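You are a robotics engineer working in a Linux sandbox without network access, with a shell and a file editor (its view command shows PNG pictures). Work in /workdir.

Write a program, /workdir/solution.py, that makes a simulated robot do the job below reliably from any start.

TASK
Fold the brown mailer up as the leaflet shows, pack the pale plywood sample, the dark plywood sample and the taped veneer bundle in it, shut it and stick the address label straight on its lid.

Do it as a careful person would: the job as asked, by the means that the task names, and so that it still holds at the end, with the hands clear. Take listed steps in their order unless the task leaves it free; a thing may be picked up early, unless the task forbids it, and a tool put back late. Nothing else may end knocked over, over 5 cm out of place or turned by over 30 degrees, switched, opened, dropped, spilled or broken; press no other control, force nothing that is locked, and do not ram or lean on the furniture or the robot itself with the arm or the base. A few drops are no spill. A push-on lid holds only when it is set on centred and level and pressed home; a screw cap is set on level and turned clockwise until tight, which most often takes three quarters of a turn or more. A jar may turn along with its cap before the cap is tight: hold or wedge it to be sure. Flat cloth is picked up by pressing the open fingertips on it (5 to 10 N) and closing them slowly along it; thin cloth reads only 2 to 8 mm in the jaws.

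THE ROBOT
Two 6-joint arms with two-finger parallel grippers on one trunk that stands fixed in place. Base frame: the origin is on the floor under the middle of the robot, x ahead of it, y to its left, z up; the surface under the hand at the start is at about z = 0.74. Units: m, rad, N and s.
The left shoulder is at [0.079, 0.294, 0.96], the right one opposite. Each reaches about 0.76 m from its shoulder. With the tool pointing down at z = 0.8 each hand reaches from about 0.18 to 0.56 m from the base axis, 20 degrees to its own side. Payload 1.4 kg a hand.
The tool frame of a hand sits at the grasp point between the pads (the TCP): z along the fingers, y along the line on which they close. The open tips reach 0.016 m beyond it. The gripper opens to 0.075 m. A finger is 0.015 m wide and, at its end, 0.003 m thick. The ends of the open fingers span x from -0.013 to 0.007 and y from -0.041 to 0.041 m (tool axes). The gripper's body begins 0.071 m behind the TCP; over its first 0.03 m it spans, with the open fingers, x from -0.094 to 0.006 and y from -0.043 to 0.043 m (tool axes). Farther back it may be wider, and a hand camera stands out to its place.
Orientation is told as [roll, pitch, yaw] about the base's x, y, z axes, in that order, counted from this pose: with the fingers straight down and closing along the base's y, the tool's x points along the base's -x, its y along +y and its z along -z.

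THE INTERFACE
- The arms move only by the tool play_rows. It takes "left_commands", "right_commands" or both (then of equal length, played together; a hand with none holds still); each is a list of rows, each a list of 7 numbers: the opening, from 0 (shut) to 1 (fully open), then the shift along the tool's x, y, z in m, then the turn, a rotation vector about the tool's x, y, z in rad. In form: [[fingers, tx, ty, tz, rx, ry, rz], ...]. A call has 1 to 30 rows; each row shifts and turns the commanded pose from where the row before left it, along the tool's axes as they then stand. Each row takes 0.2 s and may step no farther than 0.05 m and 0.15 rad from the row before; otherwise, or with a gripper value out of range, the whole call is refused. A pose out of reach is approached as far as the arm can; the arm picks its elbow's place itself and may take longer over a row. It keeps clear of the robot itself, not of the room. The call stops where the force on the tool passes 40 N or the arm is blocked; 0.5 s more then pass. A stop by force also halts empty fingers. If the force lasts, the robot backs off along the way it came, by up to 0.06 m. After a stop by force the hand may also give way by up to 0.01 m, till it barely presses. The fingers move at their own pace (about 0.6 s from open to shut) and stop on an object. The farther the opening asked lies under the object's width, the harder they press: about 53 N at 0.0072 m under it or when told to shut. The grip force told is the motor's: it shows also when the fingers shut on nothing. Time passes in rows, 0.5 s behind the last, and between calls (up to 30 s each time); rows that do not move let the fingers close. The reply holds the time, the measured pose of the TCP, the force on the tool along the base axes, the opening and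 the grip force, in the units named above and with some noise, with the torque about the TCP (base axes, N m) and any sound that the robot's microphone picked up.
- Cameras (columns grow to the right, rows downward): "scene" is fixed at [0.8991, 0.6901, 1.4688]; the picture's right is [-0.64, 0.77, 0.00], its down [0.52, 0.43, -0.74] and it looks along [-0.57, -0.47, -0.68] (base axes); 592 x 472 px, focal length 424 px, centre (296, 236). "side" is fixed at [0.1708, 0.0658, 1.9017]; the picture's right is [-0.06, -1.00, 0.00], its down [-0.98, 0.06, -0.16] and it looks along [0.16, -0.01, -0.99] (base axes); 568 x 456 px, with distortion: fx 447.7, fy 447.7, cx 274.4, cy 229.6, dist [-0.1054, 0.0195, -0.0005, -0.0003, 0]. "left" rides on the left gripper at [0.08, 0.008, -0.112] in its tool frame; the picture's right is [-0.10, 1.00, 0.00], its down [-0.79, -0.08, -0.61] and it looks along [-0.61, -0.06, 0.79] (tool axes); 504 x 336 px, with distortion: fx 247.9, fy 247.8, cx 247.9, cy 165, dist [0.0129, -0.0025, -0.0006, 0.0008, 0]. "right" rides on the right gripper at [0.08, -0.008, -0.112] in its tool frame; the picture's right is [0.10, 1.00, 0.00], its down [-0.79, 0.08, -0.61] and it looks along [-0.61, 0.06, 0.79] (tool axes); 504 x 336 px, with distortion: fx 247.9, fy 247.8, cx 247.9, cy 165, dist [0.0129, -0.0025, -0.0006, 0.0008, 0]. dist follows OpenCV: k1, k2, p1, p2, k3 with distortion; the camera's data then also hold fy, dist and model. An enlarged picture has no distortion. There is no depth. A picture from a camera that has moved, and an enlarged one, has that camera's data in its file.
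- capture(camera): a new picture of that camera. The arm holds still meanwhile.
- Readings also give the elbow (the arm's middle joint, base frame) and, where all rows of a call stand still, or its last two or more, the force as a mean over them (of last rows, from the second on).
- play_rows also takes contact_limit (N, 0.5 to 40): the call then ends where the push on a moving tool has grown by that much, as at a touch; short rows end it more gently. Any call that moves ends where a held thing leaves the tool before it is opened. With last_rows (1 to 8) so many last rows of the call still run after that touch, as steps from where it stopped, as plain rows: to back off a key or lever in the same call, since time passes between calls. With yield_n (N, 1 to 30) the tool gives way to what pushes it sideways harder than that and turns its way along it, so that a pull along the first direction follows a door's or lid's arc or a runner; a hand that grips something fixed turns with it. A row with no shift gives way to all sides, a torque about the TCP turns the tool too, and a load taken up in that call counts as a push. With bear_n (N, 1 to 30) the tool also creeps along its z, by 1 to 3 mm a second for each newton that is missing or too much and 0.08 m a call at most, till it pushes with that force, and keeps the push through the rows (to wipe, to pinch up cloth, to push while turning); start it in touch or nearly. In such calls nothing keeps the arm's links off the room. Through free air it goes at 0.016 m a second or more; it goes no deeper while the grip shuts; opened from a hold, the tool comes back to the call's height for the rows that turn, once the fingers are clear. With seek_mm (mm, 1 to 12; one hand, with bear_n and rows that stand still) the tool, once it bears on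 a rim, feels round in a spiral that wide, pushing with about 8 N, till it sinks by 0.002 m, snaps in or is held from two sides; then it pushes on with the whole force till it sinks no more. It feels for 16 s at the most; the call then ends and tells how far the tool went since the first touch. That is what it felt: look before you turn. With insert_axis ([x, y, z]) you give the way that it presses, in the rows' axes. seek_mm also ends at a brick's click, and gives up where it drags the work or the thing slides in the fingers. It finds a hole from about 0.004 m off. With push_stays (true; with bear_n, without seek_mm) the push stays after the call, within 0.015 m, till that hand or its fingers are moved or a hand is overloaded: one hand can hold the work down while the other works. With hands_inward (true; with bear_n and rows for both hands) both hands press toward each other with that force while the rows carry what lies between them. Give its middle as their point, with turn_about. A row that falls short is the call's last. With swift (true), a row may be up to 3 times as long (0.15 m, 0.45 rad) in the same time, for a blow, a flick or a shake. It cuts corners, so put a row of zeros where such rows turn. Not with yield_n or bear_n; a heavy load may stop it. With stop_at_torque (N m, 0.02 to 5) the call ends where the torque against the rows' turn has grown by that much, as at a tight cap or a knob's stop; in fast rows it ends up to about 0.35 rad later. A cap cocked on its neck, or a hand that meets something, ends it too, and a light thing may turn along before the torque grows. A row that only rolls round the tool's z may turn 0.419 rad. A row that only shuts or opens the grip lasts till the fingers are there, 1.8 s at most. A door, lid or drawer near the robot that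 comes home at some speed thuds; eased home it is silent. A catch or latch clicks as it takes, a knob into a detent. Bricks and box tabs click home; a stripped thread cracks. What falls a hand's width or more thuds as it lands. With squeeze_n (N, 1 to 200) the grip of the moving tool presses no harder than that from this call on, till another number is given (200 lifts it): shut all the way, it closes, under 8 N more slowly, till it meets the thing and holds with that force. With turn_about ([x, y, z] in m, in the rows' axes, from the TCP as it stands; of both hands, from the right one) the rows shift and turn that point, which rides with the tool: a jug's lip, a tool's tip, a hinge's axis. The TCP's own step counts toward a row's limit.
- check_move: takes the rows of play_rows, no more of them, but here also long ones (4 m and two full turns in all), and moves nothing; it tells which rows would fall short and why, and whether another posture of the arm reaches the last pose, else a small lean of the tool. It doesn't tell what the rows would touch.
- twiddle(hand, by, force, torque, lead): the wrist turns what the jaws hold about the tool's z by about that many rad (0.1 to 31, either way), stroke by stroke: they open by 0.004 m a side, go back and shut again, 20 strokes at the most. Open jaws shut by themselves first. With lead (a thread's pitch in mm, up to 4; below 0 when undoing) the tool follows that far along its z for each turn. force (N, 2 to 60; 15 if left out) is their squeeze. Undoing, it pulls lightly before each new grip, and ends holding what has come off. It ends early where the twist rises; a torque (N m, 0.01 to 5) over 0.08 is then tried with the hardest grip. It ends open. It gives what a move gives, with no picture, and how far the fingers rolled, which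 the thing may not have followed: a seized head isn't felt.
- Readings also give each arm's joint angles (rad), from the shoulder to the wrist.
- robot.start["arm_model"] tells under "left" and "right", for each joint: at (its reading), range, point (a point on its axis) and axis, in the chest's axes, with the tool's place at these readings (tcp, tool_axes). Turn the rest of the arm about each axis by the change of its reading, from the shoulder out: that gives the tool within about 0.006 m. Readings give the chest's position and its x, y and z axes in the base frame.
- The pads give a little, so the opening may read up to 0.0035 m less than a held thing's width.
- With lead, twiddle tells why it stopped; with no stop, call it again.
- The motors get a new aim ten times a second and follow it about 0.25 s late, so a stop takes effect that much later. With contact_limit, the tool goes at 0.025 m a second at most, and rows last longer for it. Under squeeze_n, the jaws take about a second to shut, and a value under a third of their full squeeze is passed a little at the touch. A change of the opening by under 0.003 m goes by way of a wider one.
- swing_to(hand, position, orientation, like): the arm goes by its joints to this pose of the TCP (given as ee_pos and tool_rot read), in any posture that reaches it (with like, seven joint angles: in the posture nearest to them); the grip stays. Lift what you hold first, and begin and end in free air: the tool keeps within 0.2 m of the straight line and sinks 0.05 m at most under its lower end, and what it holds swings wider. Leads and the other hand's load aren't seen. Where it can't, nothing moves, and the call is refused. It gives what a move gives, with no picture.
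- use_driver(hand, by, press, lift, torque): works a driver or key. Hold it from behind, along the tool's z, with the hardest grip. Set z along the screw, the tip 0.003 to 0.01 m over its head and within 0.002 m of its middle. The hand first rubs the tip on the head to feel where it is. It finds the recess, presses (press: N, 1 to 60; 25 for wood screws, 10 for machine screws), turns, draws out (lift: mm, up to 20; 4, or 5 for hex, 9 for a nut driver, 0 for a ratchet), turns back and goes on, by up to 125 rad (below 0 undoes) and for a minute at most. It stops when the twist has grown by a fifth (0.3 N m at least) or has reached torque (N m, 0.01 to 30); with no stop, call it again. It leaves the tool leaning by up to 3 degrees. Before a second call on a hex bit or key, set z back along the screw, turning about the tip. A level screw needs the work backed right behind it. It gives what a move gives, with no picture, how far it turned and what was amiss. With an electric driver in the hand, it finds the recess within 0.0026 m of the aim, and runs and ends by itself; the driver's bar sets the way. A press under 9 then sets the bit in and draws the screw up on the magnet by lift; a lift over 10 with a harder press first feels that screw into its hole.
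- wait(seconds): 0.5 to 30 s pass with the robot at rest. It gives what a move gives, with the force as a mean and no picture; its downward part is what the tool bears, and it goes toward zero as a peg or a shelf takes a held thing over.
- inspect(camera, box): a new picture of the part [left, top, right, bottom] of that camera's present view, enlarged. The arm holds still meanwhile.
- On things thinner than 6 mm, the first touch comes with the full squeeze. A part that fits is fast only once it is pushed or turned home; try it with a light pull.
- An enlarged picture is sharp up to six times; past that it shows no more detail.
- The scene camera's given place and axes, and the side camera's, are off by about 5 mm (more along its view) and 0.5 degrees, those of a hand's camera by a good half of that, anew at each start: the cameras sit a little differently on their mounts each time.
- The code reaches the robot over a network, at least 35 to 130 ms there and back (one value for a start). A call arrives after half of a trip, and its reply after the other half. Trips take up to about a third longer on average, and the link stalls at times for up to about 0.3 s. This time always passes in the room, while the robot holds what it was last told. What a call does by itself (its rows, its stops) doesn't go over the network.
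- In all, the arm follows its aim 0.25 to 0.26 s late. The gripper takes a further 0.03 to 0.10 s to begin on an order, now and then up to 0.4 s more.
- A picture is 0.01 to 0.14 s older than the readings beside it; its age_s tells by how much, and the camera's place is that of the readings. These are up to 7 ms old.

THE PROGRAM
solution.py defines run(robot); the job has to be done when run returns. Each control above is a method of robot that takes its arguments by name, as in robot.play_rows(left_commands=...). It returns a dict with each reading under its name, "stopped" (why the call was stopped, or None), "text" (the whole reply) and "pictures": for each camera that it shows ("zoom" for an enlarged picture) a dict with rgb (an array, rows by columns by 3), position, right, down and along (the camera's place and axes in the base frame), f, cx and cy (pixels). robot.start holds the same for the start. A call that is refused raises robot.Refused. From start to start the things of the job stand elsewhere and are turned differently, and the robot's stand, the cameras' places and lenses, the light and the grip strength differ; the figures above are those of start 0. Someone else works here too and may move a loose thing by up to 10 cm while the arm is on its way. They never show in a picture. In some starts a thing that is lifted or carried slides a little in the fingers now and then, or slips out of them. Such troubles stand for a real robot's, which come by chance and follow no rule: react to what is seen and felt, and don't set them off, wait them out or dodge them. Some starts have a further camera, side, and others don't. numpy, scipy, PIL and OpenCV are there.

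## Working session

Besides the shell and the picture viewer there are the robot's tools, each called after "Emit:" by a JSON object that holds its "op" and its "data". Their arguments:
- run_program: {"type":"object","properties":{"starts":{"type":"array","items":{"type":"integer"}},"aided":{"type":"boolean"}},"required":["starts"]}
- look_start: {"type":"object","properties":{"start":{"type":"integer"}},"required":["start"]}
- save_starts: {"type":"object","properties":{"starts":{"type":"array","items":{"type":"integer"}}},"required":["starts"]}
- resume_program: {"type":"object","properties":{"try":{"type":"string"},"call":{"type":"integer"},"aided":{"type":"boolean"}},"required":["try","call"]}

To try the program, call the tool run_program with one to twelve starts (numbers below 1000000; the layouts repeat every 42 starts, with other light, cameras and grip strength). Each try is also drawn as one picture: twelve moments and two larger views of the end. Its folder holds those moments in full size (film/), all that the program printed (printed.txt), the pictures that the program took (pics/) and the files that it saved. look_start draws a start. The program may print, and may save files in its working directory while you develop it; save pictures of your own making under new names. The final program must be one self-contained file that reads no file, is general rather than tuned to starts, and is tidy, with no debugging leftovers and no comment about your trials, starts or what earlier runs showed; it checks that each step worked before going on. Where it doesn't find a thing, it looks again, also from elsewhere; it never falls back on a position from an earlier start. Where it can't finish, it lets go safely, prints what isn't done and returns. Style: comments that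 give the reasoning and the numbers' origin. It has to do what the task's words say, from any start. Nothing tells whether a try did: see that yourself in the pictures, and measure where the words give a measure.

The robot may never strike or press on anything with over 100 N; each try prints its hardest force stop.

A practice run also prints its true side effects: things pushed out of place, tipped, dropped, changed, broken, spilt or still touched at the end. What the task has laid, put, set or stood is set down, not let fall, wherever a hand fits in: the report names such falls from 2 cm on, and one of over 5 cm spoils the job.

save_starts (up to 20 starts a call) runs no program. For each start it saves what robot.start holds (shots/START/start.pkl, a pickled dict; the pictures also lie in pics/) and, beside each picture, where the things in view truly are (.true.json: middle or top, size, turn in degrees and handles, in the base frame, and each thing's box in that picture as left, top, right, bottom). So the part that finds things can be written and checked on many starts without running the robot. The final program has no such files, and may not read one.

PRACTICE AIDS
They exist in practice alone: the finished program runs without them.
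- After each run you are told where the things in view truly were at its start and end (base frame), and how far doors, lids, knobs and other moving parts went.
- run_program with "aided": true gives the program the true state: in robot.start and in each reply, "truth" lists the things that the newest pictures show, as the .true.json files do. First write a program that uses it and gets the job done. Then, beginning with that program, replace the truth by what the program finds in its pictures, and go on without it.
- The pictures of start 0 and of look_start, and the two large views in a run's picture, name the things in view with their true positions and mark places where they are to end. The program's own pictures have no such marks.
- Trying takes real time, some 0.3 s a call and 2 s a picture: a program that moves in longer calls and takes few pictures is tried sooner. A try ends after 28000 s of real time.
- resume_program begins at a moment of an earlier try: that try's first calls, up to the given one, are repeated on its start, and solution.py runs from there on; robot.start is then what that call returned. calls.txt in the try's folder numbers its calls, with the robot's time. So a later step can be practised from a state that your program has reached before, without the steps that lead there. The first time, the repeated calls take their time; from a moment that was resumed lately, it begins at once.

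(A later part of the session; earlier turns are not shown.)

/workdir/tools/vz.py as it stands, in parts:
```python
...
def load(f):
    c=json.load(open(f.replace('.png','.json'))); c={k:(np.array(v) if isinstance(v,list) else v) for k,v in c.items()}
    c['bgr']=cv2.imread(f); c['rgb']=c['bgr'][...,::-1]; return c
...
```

```bash
cd /workdir; sed -n '/plan roll r/,$p' runs/056_start79/log.txt | cut -c1-170 | grep -v "^anchor" | tail -75; echo; sed -n '/plan roll r/,$p' runs/056_start37/log.txt | cut -c1-170 | tail -22
```

```text
plan roll r 2.8 right [ 97.5 -12.   80. ] [ 0.   0.3 -0.9] [ 0.  -0.9 -0.3] hold ('lbe', -144, 40, -1)
grab 687.4 L[-103 37 52] d[-2 0 -2] F[-1 0 2] o2 box[1 0 2]0/0 fw=80
handle 690.2 L[-100 17 36] d[4 -1 -1] F[1 1 9] o2 box[2 1 2]0/0 bw=90
roll-4 693.2 R[190 -13 77] d[-3 -1 4] F[1 0 -2] box[1 1 3]0/1 row=41
roll-3 695.2 R[152 -14 104] d[-1 -2 -1] F[2 2 -1] box[1 -1 3]0/1 lbe=88 riw=4 row=63 rwt=4
roll-2 696.8 R[115 -15 112] d[0 -3 -3] F[0 1 0] box[-1 -3 3]-2/1 row=82
roll-1 698.0 R[92 -13 116] d[-2 -1 0] F[1 0 1] o20 box[-1 -3 2]-2/1 rbe=90 rfe=90 riw=8 row=90 rwt=9
roll0 699.5 R[83 -10 98] d[0 2 2] F[2 -1 3] o38 box[-2 -4 1]-2/0 riw=13 rwt=24
roll1 700.7 R[82 0 89] d[6 12 7] F[4 -2 6] o44 box[-2 -3 1]-1/0 rlw=-3 rwt=37
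roll2 702.3 R[78 2 77] d[4 14 6] F[1 3 4] o40 box[-3 -2 1]-1/0 rfe=95 riw=11 rwt=66
roll2 703.1 R[77 0 76] d[3 12 5] F[1 1 4] o40 
roll2 703.9 R[76 -5 74] d[2 7 3] F[2 2 4] o40 rwt=71
roll3 705.5 R[75 -15 62] d[-1 -3 0] F[0 1 6] o35 rfe=93 riw=42 rwt=73
DWELT 0 [87.2, 77.5, 42.3] 90.1
roll4 715.7 R[78 -22 46] d[2 -10 -8] F[-2 2 3] o33 box[-3 -3 1]-1/0 rfe=89 riw=68 row=88 rwt=76
roll5 717.0 R[82 -24 36] d[3 -12 -8] F[1 -1 2] o27 box[-2 -3 1]-1/0 riw=83
roll6 718.7 R[89 -23 18] d[9 -11 -7] F[-3 -1 1] o30 box[-2 -2 2]-1/0 riw=97
roll7 719.7 R[93 -13 19] d[7 -1 -3] F[-3 0 0] o20 box[1 3 2]2/0 lbe=86 rwt=74
   !! stopped in row 1 (right hand): the held thing left the tool; the commanded pose is now the measured one
roll8 723.5 R[101 -14 19] d[0 0 0] F[0 0 0] o11 box[1 6 3]2/1 riw=105 rwt=68
   q [ 31.  40. 100.  27. 101.  30.]
roll8 726.8 R[97 -14 19] d[5 -3 -3] F[-3 3 -1] o13 box[0 4 2]2/0 low=23 riw=110
shut 728.8 L[-102 16 36] d[1 -2 -1] F[1 0 10] o2 R[94 -16 19] d[2 -3 -1] F[0 -1 0] o9 
SHUT 0 [90.0, 69.3, 110.7] 90.1
slide 731.8 R[94 -14 11] d[0 -2 -3] F[1 -1 9] o9 box[0 4 1]2/0 rwt=71
SLID 0 [90.0, 71.2, 108.9] 90.1
OPEN 0 [89.9, 70.6, 108.4] 90.1
up 740.6 R[89 -13 83] d[1 0 -2] F[1 0 0] o24 box[0 4 2]2/0 
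   !! heard: click, click
press 745.9 R[99 -17 68] d[2 -5 2] F[1 -1 27] box[0 4 1]2/0 riw=96 row=90 rwt=84
PRESSED 1 [90.4, 90.5, 89.9] 90.1
ROLLED 1 [89.6, 89.5, 89.8] 90.1
ANG 764.8 {'lfe': 83, 'low': 23, 'fw': 85, 'rfe': 90, 'lbe': 86, 'row': 90, 'rwt': 90, 'riw': 90, 'rbe': 90, 'bw': 91}
   no pose right 0
plan roll l 2.9 left [-97.5 -22.   80. ] [ 0.   0.3 -0.9] [ 0.  -0.9 -0.3] hold ('fw', 32, 40, 1)
grab 774.8 R[30 -64 37] d[-2 2 0] F[0 -1 0] o2 box[0 1 2]0/0 fw=85 l=-1 riw=90 rwt=90
handle 776.2 R[31 -61 38] d[0 3 1] F[3 -2 13] o2 box[0 1 1]0/0 
roll-4 779.5 L[-189 -24 75] d[4 -2 3] F[-1 1 0] low=41
roll-3 781.5 L[-152 -24 104] d[2 -2 0] F[-1 1 0] lfe=86 liw=4 low=64 lwt=5
roll-2 783.2 L[-115 -23 114] d[0 -1 -2] F[-1 1 0] lfe=89 low=83
roll-1 784.4 L[-92 -23 116] d[2 -1 0] F[-2 0 2] o20 liw=9 low=90 lwt=10
roll0 785.8 L[-84 -22 100] d[-1 0 5] F[-6 -2 8] o39 lbe=90 liw=13 lwt=23
roll1 787.1 L[-77 -19 85] d[-2 3 3] F[-3 -1 4] o44 fw=87 lwt=49
roll2 788.2 L[-77 -22 66] d[-3 0 -5] F[0 1 2] o43 liw=11 lwt=87
roll3 789.3 L[-79 -24 60] d[-4 -2 -2] F[0 -1 3] o35 liw=15 low=88 lwt=98
DWELT 0 [88.0, 98.6, 14.8] 91.1
roll4 799.6 L[-79 -22 54] d[-3 -1 0] F[1 0 5] o32 liw=26
roll5 800.9 L[-82 -22 42] d[-3 0 -2] F[0 -1 3] o25 liw=51
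roll6 802.1 L[-83 -22 26] d[-3 0 1] F[0 -2 3] o26 liw=63
roll7 802.9 L[-86 -22 25] d[0 0 3] F[1 -2 4] o23 
roll8 803.7 L[-88 -22 24] d[2 1 3] F[2 -1 5] o23 
shut 805.7 L[-89 -22 25] d[5 0 5] F[0 -1 4] o21 R[31 -61 38] d[0 4 0] F[0 -2 14] o2 liw=75 lwt=89
SHUT 0 [89.0, 89.3, 75.1] 91.1
slide 808.9 L[-87 -22 23] d[7 -1 9] F[-2 -3 24] o20 
SLID 0 [89.0, 86.8, 78.6] 91.1
OPEN 0 [88.7, 80.8, 81.6] 91.1
up 817.8 L[-87 -23 85] d[0 0 0] F[-1 -2 -1] o24 box[-1 2 2]0/1 lbe=88 lfe=85 liw=50 low=51 lwt=58
ROLLED 0 [50.5, 58.4, 49.4] 91.1
ANG 828.0 {'lfe': 85, 'low': 51, 'lwt': 58, 'fw': 87, 'liw': 49, 'rfe': 90, 'lbe': 88, 'row': 90, 'rwt': 89, 'riw': 90, 'rbe': 90, 'bw': 91}
FAIL not rolled
ANG 828.0 {'lfe': 85, 'low': 51, 'lwt': 58, 'fw': 87, 'liw': 49, 'rfe': 90, 'lbe': 88, 'row': 90, 'rwt': 89, 'riw': 90, 'rbe': 90, 'bw': 91}

roll1 643.0 R[70 -1 94] d[5 11 6] F[4 -1 6] o61 box[-4 -5 2]-2/0 rlw=-3 rwt=40
roll2 644.7 R[65 -9 68] d[3 3 -3] F[1 0 3] o56 box[-4 -5 1]-2/0 riw=10 row=88 rwt=84
roll3 645.8 R[70 -14 53] d[6 -2 -6] F[0 1 2] o53 riw=21 rwt=98
DWELT 0 [88.3, 98.6, 23.6] 89.9
roll4 655.5 R[71 -14 43] d[5 -2 -4] F[0 -2 4] o43 riw=39
roll5 656.8 R[77 -14 33] d[5 -2 -2] F[0 -2 2] o36 riw=54
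roll6 657.7 R[82 -11 26] d[2 1 1] F[-3 0 0] o27 box[-3 -4 2]-1/0 riw=63
roll7 658.5 R[85 -10 25] d[-2 2 4] F[-1 0 2] o23 box[-2 -3 1]0/0 
roll8 659.2 R[86 -10 26] d[-4 3 4] F[-4 1 3] o23 
shut 661.2 L[-103 17 35] d[1 -1 -2] F[0 2 8] o2 R[86 -10 25] d[-8 2 5] F[-1 0 4] o23 box[-2 -2 1]0/0 lbe=88
SHUT 0 [89.1, 97.8, 63.2] 89.9
slide 664.0 R[85 -9 23] d[-9 3 10] F[0 -4 13] o24 
SLID 0 [89.1, 97.1, 64.3] 89.9
OPEN 0 [88.7, 83.7, 77.9] 89.9
up 672.5 R[87 -14 84] d[0 -1 -1] F[-2 0 -1] o24 box[-3 -3 2]-1/0 rbe=88 rfe=88 riw=42 row=57 rwt=60
ROLLED 0 [55.1, 60.4, 42.1] 89.9
ANG 683.6 {'riw': 41, 'rwt': 58, 'rfe': 88, 'row': 51, 'low': 24, 'lfe': 88, 'lbe': 87, 'rbe': 87, 'fw': 88, 'bw': 72}
   no pose right 0
RETRY no plan
ANG 683.6 {'riw': 41, 'rwt': 58, 'rfe': 88, 'row': 51, 'low': 24, 'lfe': 88, 'lbe': 87, 'rbe': 87, 'fw': 88, 'bw': 72}
FAIL gave up
ANG 683.6 {'riw': 41, 'rwt': 58, 'rfe': 88, 'row': 51, 'low': 24, 'lfe': 88, 'lbe': 87, 'rbe': 87, 'fw': 88, 'bw': 72}
```

```bash
cd /workdir; cat src/plan.py src/end.py; cat tools/ser.py tools/vz.py tools/o.py
```

```text
# ---- room for the hands ----
def half_planes(poly):
    hull=cv2.convexHull(A(poly,np.float32))[:,0]; d=np.roll(hull,-1,0)-hull; n=d[:,::-1]*[1,-1]/norm(d,axis=1)[:,None]
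    return n.astype(np.float32),(n*hull).sum(1).astype(np.float32)
SIDES={n:half_planes(p[3]) for n,p in PANELS.items()}
# a finger as balls: x, z, radius (half its thickness there)
FINGER=A([(x,z,r) for z,r,xs in((6,2,(5,-9)),(-4,2.7,(4,-7,-16)),(-14,3.7,(3,-10,-22)),(-27,6.3,(1,-14,-28)),(-41,9.5,(-2,-20,-36)),(-55,11.5,(-5,-28,-52,-76))) for x in xs])
BODY=A([(x,y,-76,14) for x in(-80,-56,-32,-8) for y in(-31,0,31)]+[(-44,0,z,32) for z in(-108,-140,-172)]+[(82,0,-114,22),(50,0,-121,12),(20,0,-125,12)],float)
FOREARM=np.linspace(0,1,6)[:,None]
RADIUS=np.r_[FINGER[:,2],FINGER[:,2],BODY[:,3],[38]*len(FOREARM)].astype(np.float32)
BEHIND=TIP[2]-np.r_[FINGER[:,1],FINGER[:,1],BODY[:,2],[-250]*len(FOREARM)]
WANT=np.clip(.11*BEHIND,1,20).astype(np.float32)
BULK=BEHIND>50
def balls(h,q,opening):
    p,R,O,_=fk(h,q); f=np.vstack([np.c_[FINGER[:,0],s*(opening/2+FINGER[:,2]),FINGER[:,1]] for s in(1,-1)]+[BODY[:,:3]])
    return np.concatenate([p[...,None,:]+f@np.swapaxes(R,-1,-2),O[...,2:3,:]+FOREARM*(O[...,3:4,:]-O[...,2:3,:])],-2).astype(np.float32)
class Block:
    def __init__(s,centre,yaw,half): s.c=A(centre,np.float32); s.R=rot(Z,yaw).astype(np.float32); s.half=A(half,np.float32)
    def away(s,P): return norm(np.maximum(np.abs((P-s.c)@s.R)-s.half,0),axis=-1)
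ROBOT=[Block([0,0,885],0,[165,420,55])]
def room(b,B,ang,touch=(),detail=False,metric=False):
    """the least clearance of each set of balls B, as a share of what is wanted; the finger ends may touch the panels in touch"""
    gaps={'table':B[...,2]-TABLE,'robot':np.where(BEHIND<200,ROBOT[0].away(B),999),**{n:k.away(B) for n,k in b.blocks.items()}}; P=B.reshape(-1,3).T
    for n,(R,t) in fold(ang).items():
        side,reach=SIDES[n]; W=b.M@R@np.c_[np.r_[side.T,[0*reach]],Z]; d=W.T.astype(np.float32)@P-((b.c+b.M@t)@W+[*reach,1.5]).astype(np.float32)[:,None]
        gaps[n]=(np.sqrt(np.maximum(d[:-1].max(0),0)**2+d[-1]**2)-1.5).reshape(B.shape[:-1])
    for n in touch: gaps[n][...,BEHIND<touch[n]]=999
    if metric: return np.minimum.reduce(list(gaps.values())).min(-1)
    if detail: return {n:(round(float(((g-RADIUS)/WANT).min()),1),int(BEHIND[((g-RADIUS)/WANT).argmin()])) for n,g in gaps.items() if ((g-RADIUS)/WANT).min()<1}
    return ((np.minimum.reduce(list(gaps.values()))-RADIUS)/WANT).min(-1)
def apart(B,C):
    """the gap between each arm B[k] and the other arm C"""
    if not B.size: return np.zeros(B.shape[:-2])
    B=B[...,BULK,:]; C=C[BULK]; d=(B*B).sum(-1)[...,None]+(C*C).sum(-1)-2*B@C.T
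    return (np.sqrt(np.maximum(d,0))-RADIUS[BULK,None]-RADIUS[BULK]).min((-1,-2))
def cramp(share): return np.where(share<.3,np.inf,4*np.maximum(1.3-share,0)**2)
def crowd(gap): return np.where(gap<25,np.inf,(np.maximum(70-gap,0)/25)**2)
def rate(b,h,p,R,opening,ang,touch=(),pt=TIP):
    """joint angles, balls and cost of poses with the tool point pt at p; the cost is infinite where the arm can't be"""
    R=b.M@R; q,m=ik(h,b.c+p@b.M.T-R@pt-b.arm[h].cal[25:28],R); qr=q-b.arm[h].cal[:6]; m=deg(np.minimum(np.minimum(qr-LIM[:,0],LIM[:,1]-qr).min(-1),m+.05))
    ok=m>4; B=np.zeros((len(q),len(RADIUS),3),np.float32); cost=np.full(len(q),np.inf)
    if ok.any(): B[ok]=balls(h,q[ok],opening)+b.arm[h].cal[25:28].astype(np.float32); cost[ok]=cramp(room(b,B[ok],ang,touch))+(np.maximum(18-m[ok],0)/10)**2
    return q,B,cost
POSES=A([aim(t,az,r) for t in range(0,85,12) for az in np.arange(0,360,360/max(1,round(30*np.sin(rad(t))))) for r in range(0,360,15)])
class Stage:
    """a place of the finger tips, the creases' angles at that moment, and how much of the fingers may touch which panels"""
    def __init__(s,p,ang,touch=(),opening=0,like=None): s.p=A(p,float); s.ang=ang; s.touch=touch; s.opening=opening; s.like=like
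    def place(s,R): return s.p+0*R[:,0],s.like(R) if s.like else np.zeros(len(R))
END=A([(x,y*r,z,r) for x,z,r in [(5,13.5,1.4),(-2,13.5,1.4),*FINGER[:14]] for y in(1,-1)],np.float32)
class Contact(Stage):
    """the shut fingers lie against the outer face of panel n at its point x, y, or gap short of it, with their tip or else their flank"""
    def __init__(s,n,x,y,ang,gap=0,also=(),most=13):
        s.R,t=fold(ang)[n]; s.at=A([x,y,0]); s.n=s.R[:,2]; s.gap=gap; s.most=most
        Stage.__init__(s,s.R@s.at+t,ang,{k:60 for k in(n,*also)})
    def off(s,R):
        L=(s.at+(END[:,:3]-TIP)@np.swapaxes(s.R.T@R,1,2)).astype(np.float32).reshape(-1,3); r=np.tile(END[:,3],len(R))
        over=np.any([(SIDES[k][0]@L[:,:2].T-SIDES[k][1][:,None]).max(0)<r for k in s.touch],0)
        return np.where(over,L[:,2]+r,0).reshape(len(R),-1).max(1,initial=0)
    def place(s,R): off=s.off(R); return s.p-(off+s.gap)[:,None]*s.n,np.where(off<s.most,(np.maximum(off-4,0)/(.3*s.most))**2,np.inf)
class Posed(Stage):
    """a stage of a few fixed ways of doing a step; goals has one goal for each way"""
    def __init__(s,goals,ang,touch=(),like=0): s.goals=goals; s.p=goals[0].p; s.ang=ang; s.touch=touch; s.opening=goals[0].g; s.like=like
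def choices(b,h,stages):
    """for each stage the goals that this hand can take, their balls and cost, and the cost of coming from each goal of the stage before"""
    out=[]; before=None
    for s in stages:
        if isinstance(s,Posed): R=A([g.R for g in s.goals]); p=A([g.p+g.R@(TIP-g.pt) for g in s.goals]); like=s.like+np.zeros(len(R))
        else: R=POSES[ik(h,b.c+b.M@s.p-b.M@POSES@TIP,b.M@POSES)[1]>0]; p,like=s.place(R) if len(R) else(R[:,0],A([]))
        k=np.flatnonzero(like<np.inf); q,B,c=rate(b,h,p[k],R[k],s.opening,s.ang,s.touch); c+=like[k]; keep=np.argsort(c)[:min(400,(c<np.inf).sum())]
        if not len(keep): log('   no pose',NAME[h],len(out)); return None
        k,q=k[keep],q[keep]; goals=[s.goals[i] if isinstance(s,Posed) else G(p[i],R[i],s.opening) for i in k]; step=None
        if before:
            turn=deg(np.arccos(np.clip((before[1].reshape(-1,9)@R[k].reshape(-1,9).T-1)/2,-1,1)))
            step=np.where(before[0][:,None]==k,0,np.inf) if isinstance(s,Posed) else np.where(turn<33,turn/30+(turn/25)**2,np.inf)
            step[np.abs(before[2][:,None]-q[:,5])>1.2]=np.inf
        out.append((goals,B[keep],c[keep],step)); before=k,R[k],q[:,5]
    return out
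def chain(options,other=None,held=99):
    """the cheapest way through the stages (Viterbi): its cost and the goal at each"""
    total=None; back=[]
    for i,(_,B,c,step) in enumerate(options):
        if step is not None: t=total[:,None]+step; back.append(t.argmin(0)); c=c+t.min(0)
        if other is not None and i<held: ok=c<np.inf; c=c.copy(); c[ok]+=crowd(apart(B[ok],other))
        total=c
    way=[total.argmin()]
    for j in back[::-1]: way.append(j[way[-1]])
    return total.min(),[o[0][i] for o,i in zip(options,way[::-1])]
SPOTS=A([(x,y,4.5) for x in(-66,-44,-22,0,22,44,66) for y in(-44,-22,0,22,44)])
LEANS={56:A([aim(t,az,r) for t in(0,14,26,36,46,52) for az in range(0,360,15) for r in(0,180) if t or not r])}
def holders(b,h,stages,near,most=40):
    """ways for a hand to press on the base through these stages, the better and unlike ones first"""
    found=[]; angs=list({str(s.ang):s.ang for s in stages}.values()); angs.sort(key=lambda a:-sum(a.values())); angs.append({n:a+20*(n[1:] in('fe','be') and a>45) for n,a in angs[0].items()}); tips=A([b.c+b.M@s.p for s in stages],np.float32)
    for o,R in LEANS.items():
        p=np.repeat(SPOTS,len(R),0); R=np.tile(R,(len(SPOTS),1,1)); q,B,c=rate(b,h,p,R,o,angs[0],{'base':20}); worst=np.zeros(len(c))
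        c+=near(p)+(1+R[:,2,2])*8+(56-o)/28; ok=np.flatnonzero(c<np.inf)
        c[ok]+=(np.maximum(110-(norm(B[ok][:,BULK,None]-tips,axis=-1).min(-1)-RADIUS[BULK]).min(-1),0)/25)**2; ok=ok[np.argsort(c[ok])[:500]]
        for ang in angs: worst[ok]=np.maximum(worst[ok],cramp(room(b,B[ok],ang,{'base':20})))
        found+=[(c[i]+2*worst[i],G(p[i],R[i],o),B[i]) for i in ok if worst[i]<np.inf]
    out=[]
    for f in sorted(found,key=lambda f:f[0]):
        if all(np.abs(f[2]-e[2])[BEHIND<200].max()>45 for e in out): out.append(f)
        if len(out)==most: break
    return out
UPRIGHT=87; UP={'fw':{'fw':UPRIGHT},'rbe':{'bw':90,'rbe':88},'lbe':{'bw':90,'lbe':88}}
def wall_grip(way,ang,o=0,F=0):
    n,x,beta,cam=way; k=-1 if n=='fw' else 1; R,t=fold(ang)[n]; g=G(R@[x,k*98,1.5]+t,rot(R[:,2],beta)@frame(-k*R[:,1],cam*R[:,0]),o,-F*Z); g.way=way; return g
def handles(b,h,stages,n,most=30):
    """ways for a hand to hold the mailer from above by its front wall or a back ear, through these stages"""
    xs={'fw':(-62,-32,32,62),'rbe':(132,144),'lbe':(-132,-144)}[n]; ways=[(n,x,beta,cam) for x in xs for beta in range(-50,51,10) for cam in(1,-1)]; touch={n:60}
    def cost(goals,o,ang): return rate(b,h,A([g.p for g in goals]),A([g.R for g in goals]),o,ang,touch)[1:]
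    first=[wall_grip(w,b.ang) for w in ways]; held=[wall_grip(w,UP[n]) for w in ways]; B,c=cost(held,3,bent(b.ang,**UP[n]))
    worst=np.max([cost([g.but(p=g.p-d*g.R[:,2]) for g in goals],28,b.ang)[1] for d,goals in((0,first),(55,first),(55,held))],0); ok=np.flatnonzero(c<np.inf)
    if not len(ok): return []
    for ang in {str(s.ang):s.ang for s in stages}.values(): c[ok]=np.maximum(c[ok],cramp(room(b,B[ok],bent(ang,**UP[n]),touch)))
    c+=worst+A([(beta/40)**2+abs(abs(x)-min(map(abs,xs)))/40 for _,x,beta,_ in ways])
    return [(c[i],held[i],B[i]) for i in np.argsort(c)[:most] if c[i]<np.inf]
def team(b,stages,near,best=(np.inf,),held=99):
    """which hand works and in what poses, and how the other holds the base down"""
    for h in NAME:
        options=choices(b,h,stages)
        if not options: continue
        alone=chain(options)[0]
        if alone>=best[0]: continue
        for c,g,B in holders(b,-h,stages[:held],near) if callable(near) else handles(b,-h,stages,near or'fw'):
            if c+alone>=best[0]: break
            total,Rs=chain(options,B,held)
            if c+total<best[0]: best=c+total,h,g,stages,Rs
    return best
def travel(b,h,g,opening=None,load=0):
    """takes a hand to a goal in free air: straight by the joints if that is clear, else by way of one or two other postures"""
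    a=b.arm[h]; R=b.M@g.R if isinstance(g,G) else None; o=a.g if opening is None else opening; rng=np.random.default_rng(0)
    q1=g if R is None else a.solve(b.c+b.M@g.p-R@g.pt,R,ik(h,b.c+b.M@g.p-R@g.pt,R)[0])[0]; other=b.balls(-h)
    def free(Q):
        B=balls(h,Q+a.cal[:6],max(o,a.g))+a.cal[25:28].astype(np.float32); share=np.minimum(room(b,B,b.ang),apart(B,other)/45)
        if load:
            p,R,_,_=fk(h,Q+a.cal[:6]); L=(p+R@TIP+a.cal[25:28]).astype(np.float32)[...,None,:]+0*B; share=np.minimum(share,(room(b,L,b.ang,metric=True)-load)/10)
        return share
    ends=free(A([a.q,q1])); u=np.linspace(0,1,17)[1:-1,None,None]
    def clear(q0,q1,s0,s1):
        far=want*2.5*np.abs(q1-q0).max(-1); need=np.minimum(np.minimum(s0-.1+u[...,0]*far,s1-.1+(1-u[...,0])*far),want)
        return (free(q0+u*(q1-q0))>=need).all(0)
    d=lambda p,q:norm(p-q,axis=-1); way=None
    for want in(1.6,1.1,.7):
        if clear(a.q[None],q1[None],*ends)[0]: way=[q1]; break
        V=np.clip(a.q+rng.random((500,1))*(q1-a.q)+rng.normal(0,1,(500,6))*rng.uniform(.1,.7,(500,1))-[0,.2,.2,0,0,0],LIM[:,0]+.1,LIM[:,1]-.1)
        V=V[free(V)>want][:160]; first=clear(a.q,V,ends[0],2); last=clear(V,q1,2,ends[1])
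        pairs=sorted((d(a.q,V[i])+d(V[i],V[j])+d(V[j],q1)+.3*(i!=j),i,j) for i in np.flatnonzero(first) for j in np.flatnonzero(last))
        way=next(([V[i],V[j],q1] for _,i,j in pairs[:150] if i==j or clear(V[i][None],V[j][None],2,2)[0]),None)
        if way: break
    else: raise Short(f'no way {NAME[h]} {ends} {first.sum()} {last.sum()}')
    b.joints({h:way},o)
def clasp(n,way,ang,o=0,back=0,F=(0,0,0)):
    """the jaws across panel n: their tips at its point, pointing along d in its plane"""
    at,d,cam=way; R,t=fold(ang)[n]; z=R@d; u=cam*R[:,2]; return G(R@[*at,1.5]+t-back*z,np.c_[np.cross(u,z),u,z],o,F)
def wing_pushes(b,n,goal=156):
    """the finger takes the wing low down, where it has little leverage on the lid's crease"""
    s=1 if n[0]=='r' else -1; r=b.ang[n]; out=[]
    for x,y in((137,180),):
        H=Hinge(b.ang,n,s*x,y); clear=lambda e:Stage(H.at(e[n],H.r+30,28)+25*Z,e)
        out.append(Push(b,n,lambda th:(s*x,y),r,goal,[clear(b.ang),Contact(n,s*x,y,b.ang,16)],lambda e:[clear(e)],along=lambda th:{'l':b.ang['l']+7*np.cos(rad(th))*min(1,(th-r)/20)}))
    return out
def tuck_ways():
    return [(((s*x,y),[-s*np.sin(rad(lean)),-np.cos(rad(lean)),0],cam),(lean/90)**2) for lean,x,y in((0,0,260),(10,20,260),(20,25,261),(30,30,262),(40,36,263),(50,42,264),(60,48,266)) for s in(1,-1) for cam in(1,-1)]
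def twist_stages(b,n,ways,path):
    ways,like=zip(*ways); angs=[b.ang]
    for k in path:
        a,e=angs[-1],bent(angs[-1],**k); m=int(max(abs(e[j]-a[j]) for j in k)/25)+1
        angs+=[{j:a[j]+(e[j]-a[j])*i/m for j in a} for i in range(1,m+1)]
    stage=lambda ang,*k:Posed([clasp(n,w,ang,*k) for w in ways],ang,{n:90},A(like)/6)
    return [stage(b.ang,28,62),stage(b.ang,28)]+[stage(a,3) for a in angs[1:]]+[stage(angs[-1],18),stage(angs[-1],18,62)]
def plan_twist(b,n,ways,path,near=None):
    stages=twist_stages(b,n,ways,path)
    if near: return team(b,stages,near)
    best=(np.inf,)
    for h in NAME:
        options=choices(b,h,stages); cost,goals=chain(options) if options else(np.inf,0)
        if cost<best[0]: best=cost,h,None,stages,goals
    return best
def twist(b,n,ways,paths,near=None,press=0,dwell=14):
    """grips panel n and turns it about its creases; the first of the paths that the arm can follow is taken"""
    for path in paths:
        plan=plan_twist(b,n,ways,path,near)
        if len(plan)>1: break
    else: raise Short('no twist')
    cost,h,g,stages,goals=plan; log('plan twist',n,round(cost,1),NAME[h],path,goals[1].p,goals[1].R[:,2],goals[1].R[:,0],g and g.p); travel(b,h,goals[0],28)
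    if g: hold(b,-h,g)
    b.go({h:goals[1]},v=12,tag='at'); b.grip(h,0,hold=3,squeeze_n=45); b.show('held')
    for i in range(2,len(goals)-2):
        before,now,after=(s.ang for s in stages[i-1:i+2]); b.go({h:goals[i].but(g=0,F=-press*fold(now)['l'][0][:,1])},v=10,w=.08,tag='twist')
        if any(before[k]<now[k]>after[k] for k in now): pause(b,dwell); b.show('top'); b.zoom('scene',(0,0,120),420)
    b.go({h:goals[-3].but(g=0)}); b.go({h:goals[-2]},hold=2,squeeze_n=200,tag='open'); b.go({h:goals[-1]},v=15,tag='off')
    if g: unhold(b,-h)
def near_middle(P): return norm(P[:,:2],axis=1)/50
def close_stages(b,x=0,rB=40):
    """the open jaws straddle the lid's front edge, one tip on the lid and one on the tuck flap"""
    ways=[(x,lean,cam,more) for x in(0,35,-35) for lean in(0,15,-15,30,-30,40,-40) for cam in(1,-1) for more in(0,8)]; like=A([(lean/30)**2+abs(x)/50+more/16 for x,lean,_,more in ways]); stages=[]
    touch={'l':70,'tf':70}
    def add(th,phi,r,t,back=0,wider=0,press=0):
        ang=bent(b.ang,l=th,tf=phi,fw=90); T=fold(ang); goals=[]; nl=T['l'][0][:,2]; nt=T['tf'][0][:,2]
        for x,lean,cam,more in ways:
            R=rot(X,t+more)@rot(Y,lean)@frame(-Z,cam*X); u=R[:,1]*np.sign(R[1,1]); clear=abs(np.sin(rad(lean)))*5
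            if press: p=on(ang,'l',x,124.3+r,-clear); o=wider; F=press*nl
            else:
                B=on(ang,'tf',x,244.2+r,-clear); o=(on(ang,'l',0,200,-clear)-B)@nl/(u@nl); p=B+o*u; rA=(p-on(ang,'l',x,124.3))@T['l'][0][:,1]
                Mt=.68*moment('tf',phi,b.ang['tf']); F=nt*Mt/r+nl*(not wider)*max(0,.9*moment('l',th,b.ang['l'])-Mt*(1+120*np.cos(rad(phi))/r))/rA; o=min(75,o+wider); p=B+o*u
            goals.append(G(p-back*R[:,2],R,o,F*(not back),TIP+(R.T@u)*o/2))
        stages.append(Posed(goals,ang,touch,like/10))
    th,phi=b.ang['l'],b.ang['tf']; add(th,phi,45,0,40,20); add(th,phi,45,0,8,20)
    for e in((3,65,45,0,0,16),(6,85,45,0,0,12),(10,102,44,0,0,6),(16,112,43,0),(30,114,42,0),(45,114,rB,0),(56,114,rB,3),(61,114,rB,6),(66,112,rB-2,10)):
        if e[1]>phi: add(max(e[0],th+e[0]/3),*e[1:])
    for th,r,o,press in((70,62,75,4),(79,70,75,4),(88,78,75,4)): add(th,90,r,15,0,o,press)
    add(90,90,78,15,40,75,1)
    return stages
def solo_plan(b,stages):
    best=(np.inf,)
    for h in NAME:
        options=choices(b,h,stages); cost,goals=chain(options) if options else(np.inf,0)
        if cost<best[0]: best=cost,h,None,stages,goals
    return best
def close(b):
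    plan=solo_plan(b,close_stages(b))
    if len(plan)==1: raise Short('no close')
    cost,h,_,stages,goals=plan; log('plan close',round(cost,1),NAME[h],goals[4].p,goals[4].R[:,2],[round(g.g) for g in goals]); travel(b,h,goals[0],goals[0].g); b.go({h:goals[1]},v=12,tag='at'); dF=0*Z
    for i,e in enumerate(goals[2:-1]):
        for k in range(3):
            b.go({h:e.but(F=e.F+dF)},v=7,w=.07,tag=f'close{i}'); need=b.need(h); dF=dF+.6*need; dF*=min(1,5/norm(dF))
            if norm(need)<1: break
        if i in(2,4,6,7,8,9): b.zoom('scene',(0,0,80),320); b.last={**b.last,**b.r.capture(camera=NAME[-h])}
    b.go({h:e.but(p=b.at(h,e.pt),F=-12*Z)},tag='press'); pause(b,15); b.show('pressed'); b.go({h:e.but(p=b.at(h,e.pt),F=0*Z)}); b.go({h:goals[-1]},v=10,tag='off')
def pack(b):
    for n,(x,z) in zip(('pale','taped','dark'),((-30,3),(30,3),(0,21))):
        b.box(); b.blocks.pop('pale',0) if z>3 else 0; b.blocks.pop('taped',0) if z>3 else 0
        transfer(b,n,[(b.world(x,4,90),0)],z); park(b); look(b)
def stick(b):
    h=RIGHT; pre,take,up,over,put=take_label(b,b.world(20,0,0),66.5); P=take.p
    def see():
        b.zoom('scene',b.at(h),260); t=b.th['address label']; log('LAB',b.M.T@(A(t['centre'])*1000-b.c),t['yaw']-b.yaw,t['tilt'],t['size'])
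    travel(b,h,pre,36); b.go({h:take},v=10,tag='at'); b.grip(h,0,hold=4,squeeze_n=20); b.show('held')
    b.go({h:take.by(*(up.p-P)*.3,g=0)},v=5,tag='peel'); b.go({h:up},v=8,tag='up'); travel(b,h,over); see(); b.go({h:put},v=6,tag='put'); see()
    R=LEANS[56]; p=np.tile([20,25,68.],(len(R),1)); _,B,c=rate(b,-h,p,R,40,b.ang,{'l':20}); ok=c<np.inf; c[ok]+=crowd(apart(B[ok],b.balls(h))); log('press',c.min())
    if c.min()==np.inf: raise Short('no press')
    hold(b,-h,G(p[0],R[c.argmin()],40),10); see(); b.grip(h,10,hold=3); back=-put.R[:,2]*[1,1,0]; b.go({h:put.by(*(35*back+3*Z),g=10)},v=4,tag='off'); see(); b.go({h:put.by(*(45*back+50*Z),g=40)},tag='off'); unhold(b,-h); see()
import pickle,sys
f=open(f'/workdir/runs/{sys.argv[1]}/rec.pkl','rb'); keys=sys.argv[2].split(','); t0,t1=float(sys.argv[3]),float(sys.argv[4]); eps=float(sys.argv[5]) if len(sys.argv)>5 else .4; old=None; out=[]
while 1:
    try: tag,st,l=pickle.load(f)
    except Exception: break
    v=[st['ang'].get(k,0) for k in keys]
    if t0<=l['t']<=t1 and(old is None or max(abs(a-b) for a,b in zip(v,old))>eps): out.append(f"{l['t']:.0f}{tag[:5]}:"+','.join(f'{a:.1f}' for a in v)); old=v
print(' '.join(out))
import cv2,numpy as np,json,glob,sys
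def load(f):
    c=json.load(open(f.replace('.png','.json'))); c={k:(np.array(v) if isinstance(v,list) else v) for k,v in c.items()}
    c['bgr']=cv2.imread(f); c['rgb']=c['bgr'][...,::-1]; return c
def proj(c,P):
    d=np.array(P,float)-c['position']; z=d@c['along']; x=d@c['right']/z; y=d@c['down']/z
    if 'dist' in c:
        k=c['dist']; r2=x*x+y*y; f=1+k[0]*r2+k[1]*r2*r2
        x,y=x*f+2*k[2]*x*y+k[3]*(r2+2*x*x),y*f+k[2]*(r2+2*y*y)+2*k[3]*x*y
    return np.stack([c['cx']+c['f']*x,c['cy']+c.get('fy',c['f'])*y],-1)
def sheet(fs,out,cols=3,w=568,h=454,label=True):
    ims=[]
    for f in fs:
        i=cv2.imread(f) if isinstance(f,str) else f
        s=min(w/i.shape[1],h/i.shape[0]); i=cv2.resize(i,None,fx=s,fy=s,interpolation=cv2.INTER_CUBIC if s>1 else cv2.INTER_AREA)
        o=np.zeros((h,w,3),np.uint8); o[:i.shape[0],:i.shape[1]]=i[:h,:w]
        if label and isinstance(f,str): cv2.putText(o,f.split('/')[-1][:-4],(4,16),0,0.55,(0,255,255),2)
        ims.append(o)
    while len(ims)%cols: ims.append(np.zeros((h,w,3),np.uint8))
    cv2.imwrite(out,np.vstack([np.hstack(ims[i:i+cols]) for i in range(0,len(ims),cols)]))
if __name__=='__main__':
    # vz.py run pattern [from to] [cols] [w]
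    d=sorted(glob.glob(f'/workdir/runs/{sys.argv[1]}*'))[0]
    fs=sorted(glob.glob(f'{d}/pics/*{sys.argv[2]}*.png'))
    fs=[f for f in fs if not f.split('/')[-1].startswith('000')]
    a=sys.argv[3] if len(sys.argv)>3 else ':'
    fs=eval(f'fs[{a}]') if ':' in a else [fs[int(i)] for i in a.split(',')]
    cols=int(sys.argv[4]) if len(sys.argv)>4 else 3; w=int(sys.argv[5]) if len(sys.argv)>5 else 500
    print(len(fs)); fs and sheet(fs,'/workdir/view/s.png',cols,w,int(w*0.8))
# offline planner bench
import os,sys,time
os.chdir('/tmp'); CMD=None
for _n in('lib','geo','vis','plan','ops','end'): exec(open(f'/workdir/src/{_n}.py').read())
os.chdir('/workdir')
class Off(Rig):
    def __init__(s,pose,**ang):
        s.ang=dict({k:0 for k in PANELS},**ang); s.set(*pose); s.blocks={}; s.things={}; s.arm={h:type('a',(),{'cal':USUAL*0}) for h in NAME}
def taz(R):
    z=R[:,2]; t=deg(np.arccos(-z[2])); az=deg(np.arctan2(z[1],z[0])); r=logm(aim(t,az).T@R)[2]; return f'({t:.0f},{az:.0f},{deg(r):.0f})'
def tell(b,plan,full=1):
    if not plan or len(plan)==1: print('none'); return
    cost,h,g,stages,way=plan[:5]; print(round(cost,1),NAME[h],'hold',g and (g.p,taz(g.R),g.g))
    if full:
        C=rate(b,-h,g.p[None],g.R[None],g.g,b.ang,{'base':20})[1][0] if g else None
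        for s,e in zip(stages,way):
            q,B,c=rate(b,h,e.p[None],e.R[None],e.g,s.ang,s.touch,e.pt)
            print('  ',e.p.round(),taz(e.R),deg(q[0]).round(),round(c[0],1),room(b,B[0],s.ang,s.touch,1),g and round(float(apart(B,C)[0])),g and room(b,C,s.ang,{'base':20},1),f'off{s.off(e.R[None])[0]:.0f}' if hasattr(s,'off') else '')
def log(*a): VERB and print(*a)
VERB=0
def solo(b,pushes):
    best=(np.inf,'.')
    for p in pushes:
        for h in NAME:
            o=choices(b,h,p.stages)
            if o: best=min(best,(chain(o)[0],NAME[h][0]))
    return best
def amap(f,ang,xs=(480,400,320),ys=(100,0,-100),yaws=(-180,-150,-120,-105,-90)):
    print('    '+' '.join(f'{a:<13}' for a in yaws))
    for x in xs:
        o=''
        for a in yaws:
            for y in ys:
                b=Off((x,y,a),**ang); c,h=solo(b,f(b)); o+=f'{h}{min(c,99):<3.0f}' if c<np.inf else '.   '
            o+='| '
        print(x,o)
def counts(b,h,stages):
    o=[]
    for s in stages: p,l=s.place(POSES); o.append(int((rate(b,h,p,POSES,s.opening,s.ang,s.touch)[2]+l<np.inf).sum()))
    return o
def why(b,h,stages,k):
    for s in stages:
        e=s.goals[k]; R=b.M@e.R; q,m=ik(h,b.c+b.M@e.p-R@e.pt,R); B=balls(h,q,e.g); print('  ',e.p.round(),taz(e.R),e.g,deg(q).round(),round(deg(m)),room(b,B,s.ang,s.touch,1))
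def hold_near(s): return lambda P:norm((P-[-10*s,0,0])[:,:2]*[1,2],axis=1)/40+np.where(s*P[:,0]>15,np.inf,0)
def blame(b,h,stages,ks=None,label=lambda k:k):
    for k in ks or range(len(stages[0].goals)):
        o=[]
        for i,s in enumerate(stages):
            e=s.goals[k]; R=b.M@e.R; q,m=ik(h,b.c+b.M@e.p-R@e.pt,R); B=balls(h,q,e.g); bad={n:v for n,v in room(b,B,s.ang,s.touch,1).items() if v[0]<.3}
            lim=np.minimum(q-LIM[:,0],LIM[:,1]-q)
            if deg(m)<4: o.append(f'{i}:q{lim.argmin()+1}({deg(m):.0f})')
            elif bad: o.append(f'{i}:'+','.join(f'{n}{v[1]}({v[0]})' for n,v in bad.items()))
        print(label(k),' '.join(o[:5]) or 'OK')
BOX=dict(fw=90,bw=90,rfe=90,lfe=90,rbe=90,lbe=90,row=90,low=90,rwt=90,lwt=90,riw=90,liw=90)
```

```bash
cd /workdir; cat > /tmp/lab.py <<'E'
import pickle,sys
f=open(f'/workdir/runs/{sys.argv[1]}/rec.pkl','rb'); old={}
while 1:
    try: tag,st,l=pickle.load(f)
    except Exception: break
    for n in sys.argv[2:]:
        t=[v for k,v in st['th'].items() if k.startswith(n)][0]; v=([round(x*1000) for x in t['centre']],t['yaw'],t.get('tilt'))
        if n not in old or max(abs(a-b) for a,b in zip(v[0],old[n][0]))>4: print(l['t'],tag,n,v); old[n]=v
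E
python3 /tmp/lab.py 056_start37 address taped; grep -nE "^(ANG|RETRY|FAIL|plan|EAR|transfer|carry|   !!)" runs/056_start37/log.txt | cut -c1-190 | head -30; echo; grep -nE "^(RETRY|FAIL|plan|EAR|transfer|carry|   !!)" runs/056_start79/log.txt | cut -c1-150 | head -34
```

```text
2.2  address ([640, -236, 815], -53.0, 0)
2.2  taped ([360, -363, 749], -102.0, 0)
29.6  taped ([324, -331, 749], -101.0, 0)
31.0 at taped ([301, -310, 749], -101.0, 0)
377.6 in address ([605, -270, 804], -73.0, 114)
378.8  address ([573, -299, 740], -72.0, 180)
1:ANG 7.7 {}
2:transfer pale 0.2 left [-322.8   51.     4. ] [ 0.  0. -1.] [-461.9  -23.9    4. ]
7:transfer taped 0.2 right [380.7 -93.    4. ] [ 0.  0. -1.] [500.8 -74.3   4. ]
12:plan haul 0.0 left (1, -1, -1, 26)
17:EAR 0 54.699999999999996
21:ANG 69.0 {}
23:plan ear fw 0.9 right (1, -1, 1, 32) 60 hold [-22.  -22.    4.5] [ 0.1 -0.2 -1. ] 56
32:EAR 0 54.0
36:ANG 119.9 {'fw': 28}
38:plan ear bw 1.2 right (1, 1, 1, 26) 60 hold [-44.  -22.    4.5] [ 0.  0. -1.] 56
47:EAR 0 54.1
51:ANG 173.9 {'fw': 28, 'bw': 28}
55:plan bw 13.5 right 80 hold [ 66.  -44.    4.5] [ 0.   0.7 -0.7] 56
74:ANG 231.2 {'fw': 28, 'bw': 71}
75:plan fw 18.9 left -45 hold [66.  22.   4.5] [ 0.   0.4 -0.9] 56
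89:ANG 282.3 {'fw': 34, 'bw': 69}
90:plan fw 17.7 left -45 hold [66.  22.   4.5] [ 0.   0.4 -0.9] 56
118:ANG 346.7 {'rfe': -13, 'lfe': -11, 'fw': 88, 'bw': 69}
119:carry 0.0 -1 [ 30.  -63.3  43. ] [ 0.  0. -1.]
121:carry 357.7 L[176 -20 41] d[1 -2 -2] F[-2 -4 1] o2 box[113 13 3]37/1 
123:ANG 363.3 {'rfe': -13, 'lfe': -11, 'fw': 86, 'bw': 68}
125:plan rbe 4.5 right 150 hold [-32.  -63.4  37.9] [ 0.2  0.1 -1. ] 0
128:   !! stopped in row 5 (right hand): the force on the tool passed its limit at 40 N (the readings are from after the stop); the commanded pose is now the measured one
143:ANG 411.8 {'rfe': -13, 'lfe': -11, 'rbe': 87, 'fw': 87, 'bw': 63}
144:plan rfe 1.0 right 150 hold [-32.  -63.4  37.9] [ 0.6  0.  -0.8] 0
158:ANG 463.8 {'rfe': 88, 'lfe': -11, 'rbe': 87, 'fw': 88, 'bw': 63}
160:plan lbe 3.6 left -150 hold [ 32.  -63.4  37.9] [-0.3  0.  -0.9] 0
173:ANG 508.2 {'rfe': 88, 'lfe': -10, 'lbe': 87, 'rbe': 87, 'fw': 87, 'bw': 66}
174:plan lfe 1.5 left -150 hold [ 32.  -63.4  37.9] [-0.6  0.  -0.8] 0
188:ANG 553.5 {'rfe': 87, 'lfe': 88, 'lbe': 87, 'rbe': 87, 'fw': 87, 'bw': 66}

2:transfer pale 0.2 left [-322.8   51.     4. ] [ 0.  0. -1.] [-461.9  -23.9    4. ]
7:transfer taped 0.2 right [380.7 -93.    4. ] [ 0.  0. -1.] [500.8 -74.3   4. ]
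12:plan haul 0.0 left (1, -1, -1, 26)
17:EAR 0 54.9
23:plan ear fw 1.1 right (1, -1, 1, 38) 60 hold [-22.  -22.    4.5] [ 0.  0. -1.] 56
32:EAR 0 54.1
38:plan ear bw 1.2 right (1, 1, 1, 32) 60 hold [-44.    0.    4.5] [-0.1  0.2 -1. ] 56
47:EAR 0 53.900000000000006
55:plan bw 13.5 right 80 hold [ 66.  -44.    4.5] [ 0.   0.7 -0.7] 56
73:   !! the left forearm leant on something, up to 7 N
76:plan fw 18.9 right 45 hold [-66.   22.    4.5] [ 0.   0.4 -0.9] 56
91:plan fw 17.1 right 45 hold [-66.   22.    4.5] [ 0.   0.4 -0.9] 56
102:   !! stopped in row 2 (right hand): the force on the tool passed its limit at 40 N (the readings are from after the stop); the commanded pose is 
111:plan fw 15.2 right 45 hold [-44.   22.    4.5] [ 0.   0.2 -1. ] 56
128:   !! stopped in row 1 (right hand): the arm was blocked; the commanded pose is now the measured one
137:carry 0.0 -1 [-30.  -68.8  42.3] [ 0.   0.2 -1. ]
139:carry 409.7 L[16 -242 41] d[0 2 -1] F[3 2 0] o3 box[69 -189 1]-22/0 bw=63
143:plan rbe 6.9 right 150 hold [-32.  -63.4  37.9] [ 0.3  0.  -0.9] 0
157:plan rfe 0.8 right 150 hold [-32.  -63.4  37.9] [ 0.3  0.  -0.9] 0
173:plan lbe 3.6 left -150 hold [ 32.  -63.4  37.9] [-0.3  0.  -0.9] 0
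187:plan lfe 0.8 left -150 hold [ 32.  -63.4  37.9] [-0.3  0.  -0.9] 0
202:plan raise r 0.1 right hold ('fw', -32, 0, -1)
212:plan raise l 0.1 left hold ('fw', 32, 0, 1)
222:plan roll r 2.8 right [ 97.5 -12.   80. ] [ 0.   0.3 -0.9] [ 0.  -0.9 -0.3] hold ('lbe', -144, 40, -1)
240:   !! stopped in row 1 (right hand): the held thing left the tool; the commanded pose is now the measured one
252:   !! heard: click, click
258:plan roll l 2.9 left [-97.5 -22.   80. ] [ 0.   0.3 -0.9] [ 0.  -0.9 -0.3] hold ('fw', 32, 40, 1)
283:FAIL not rolled
```

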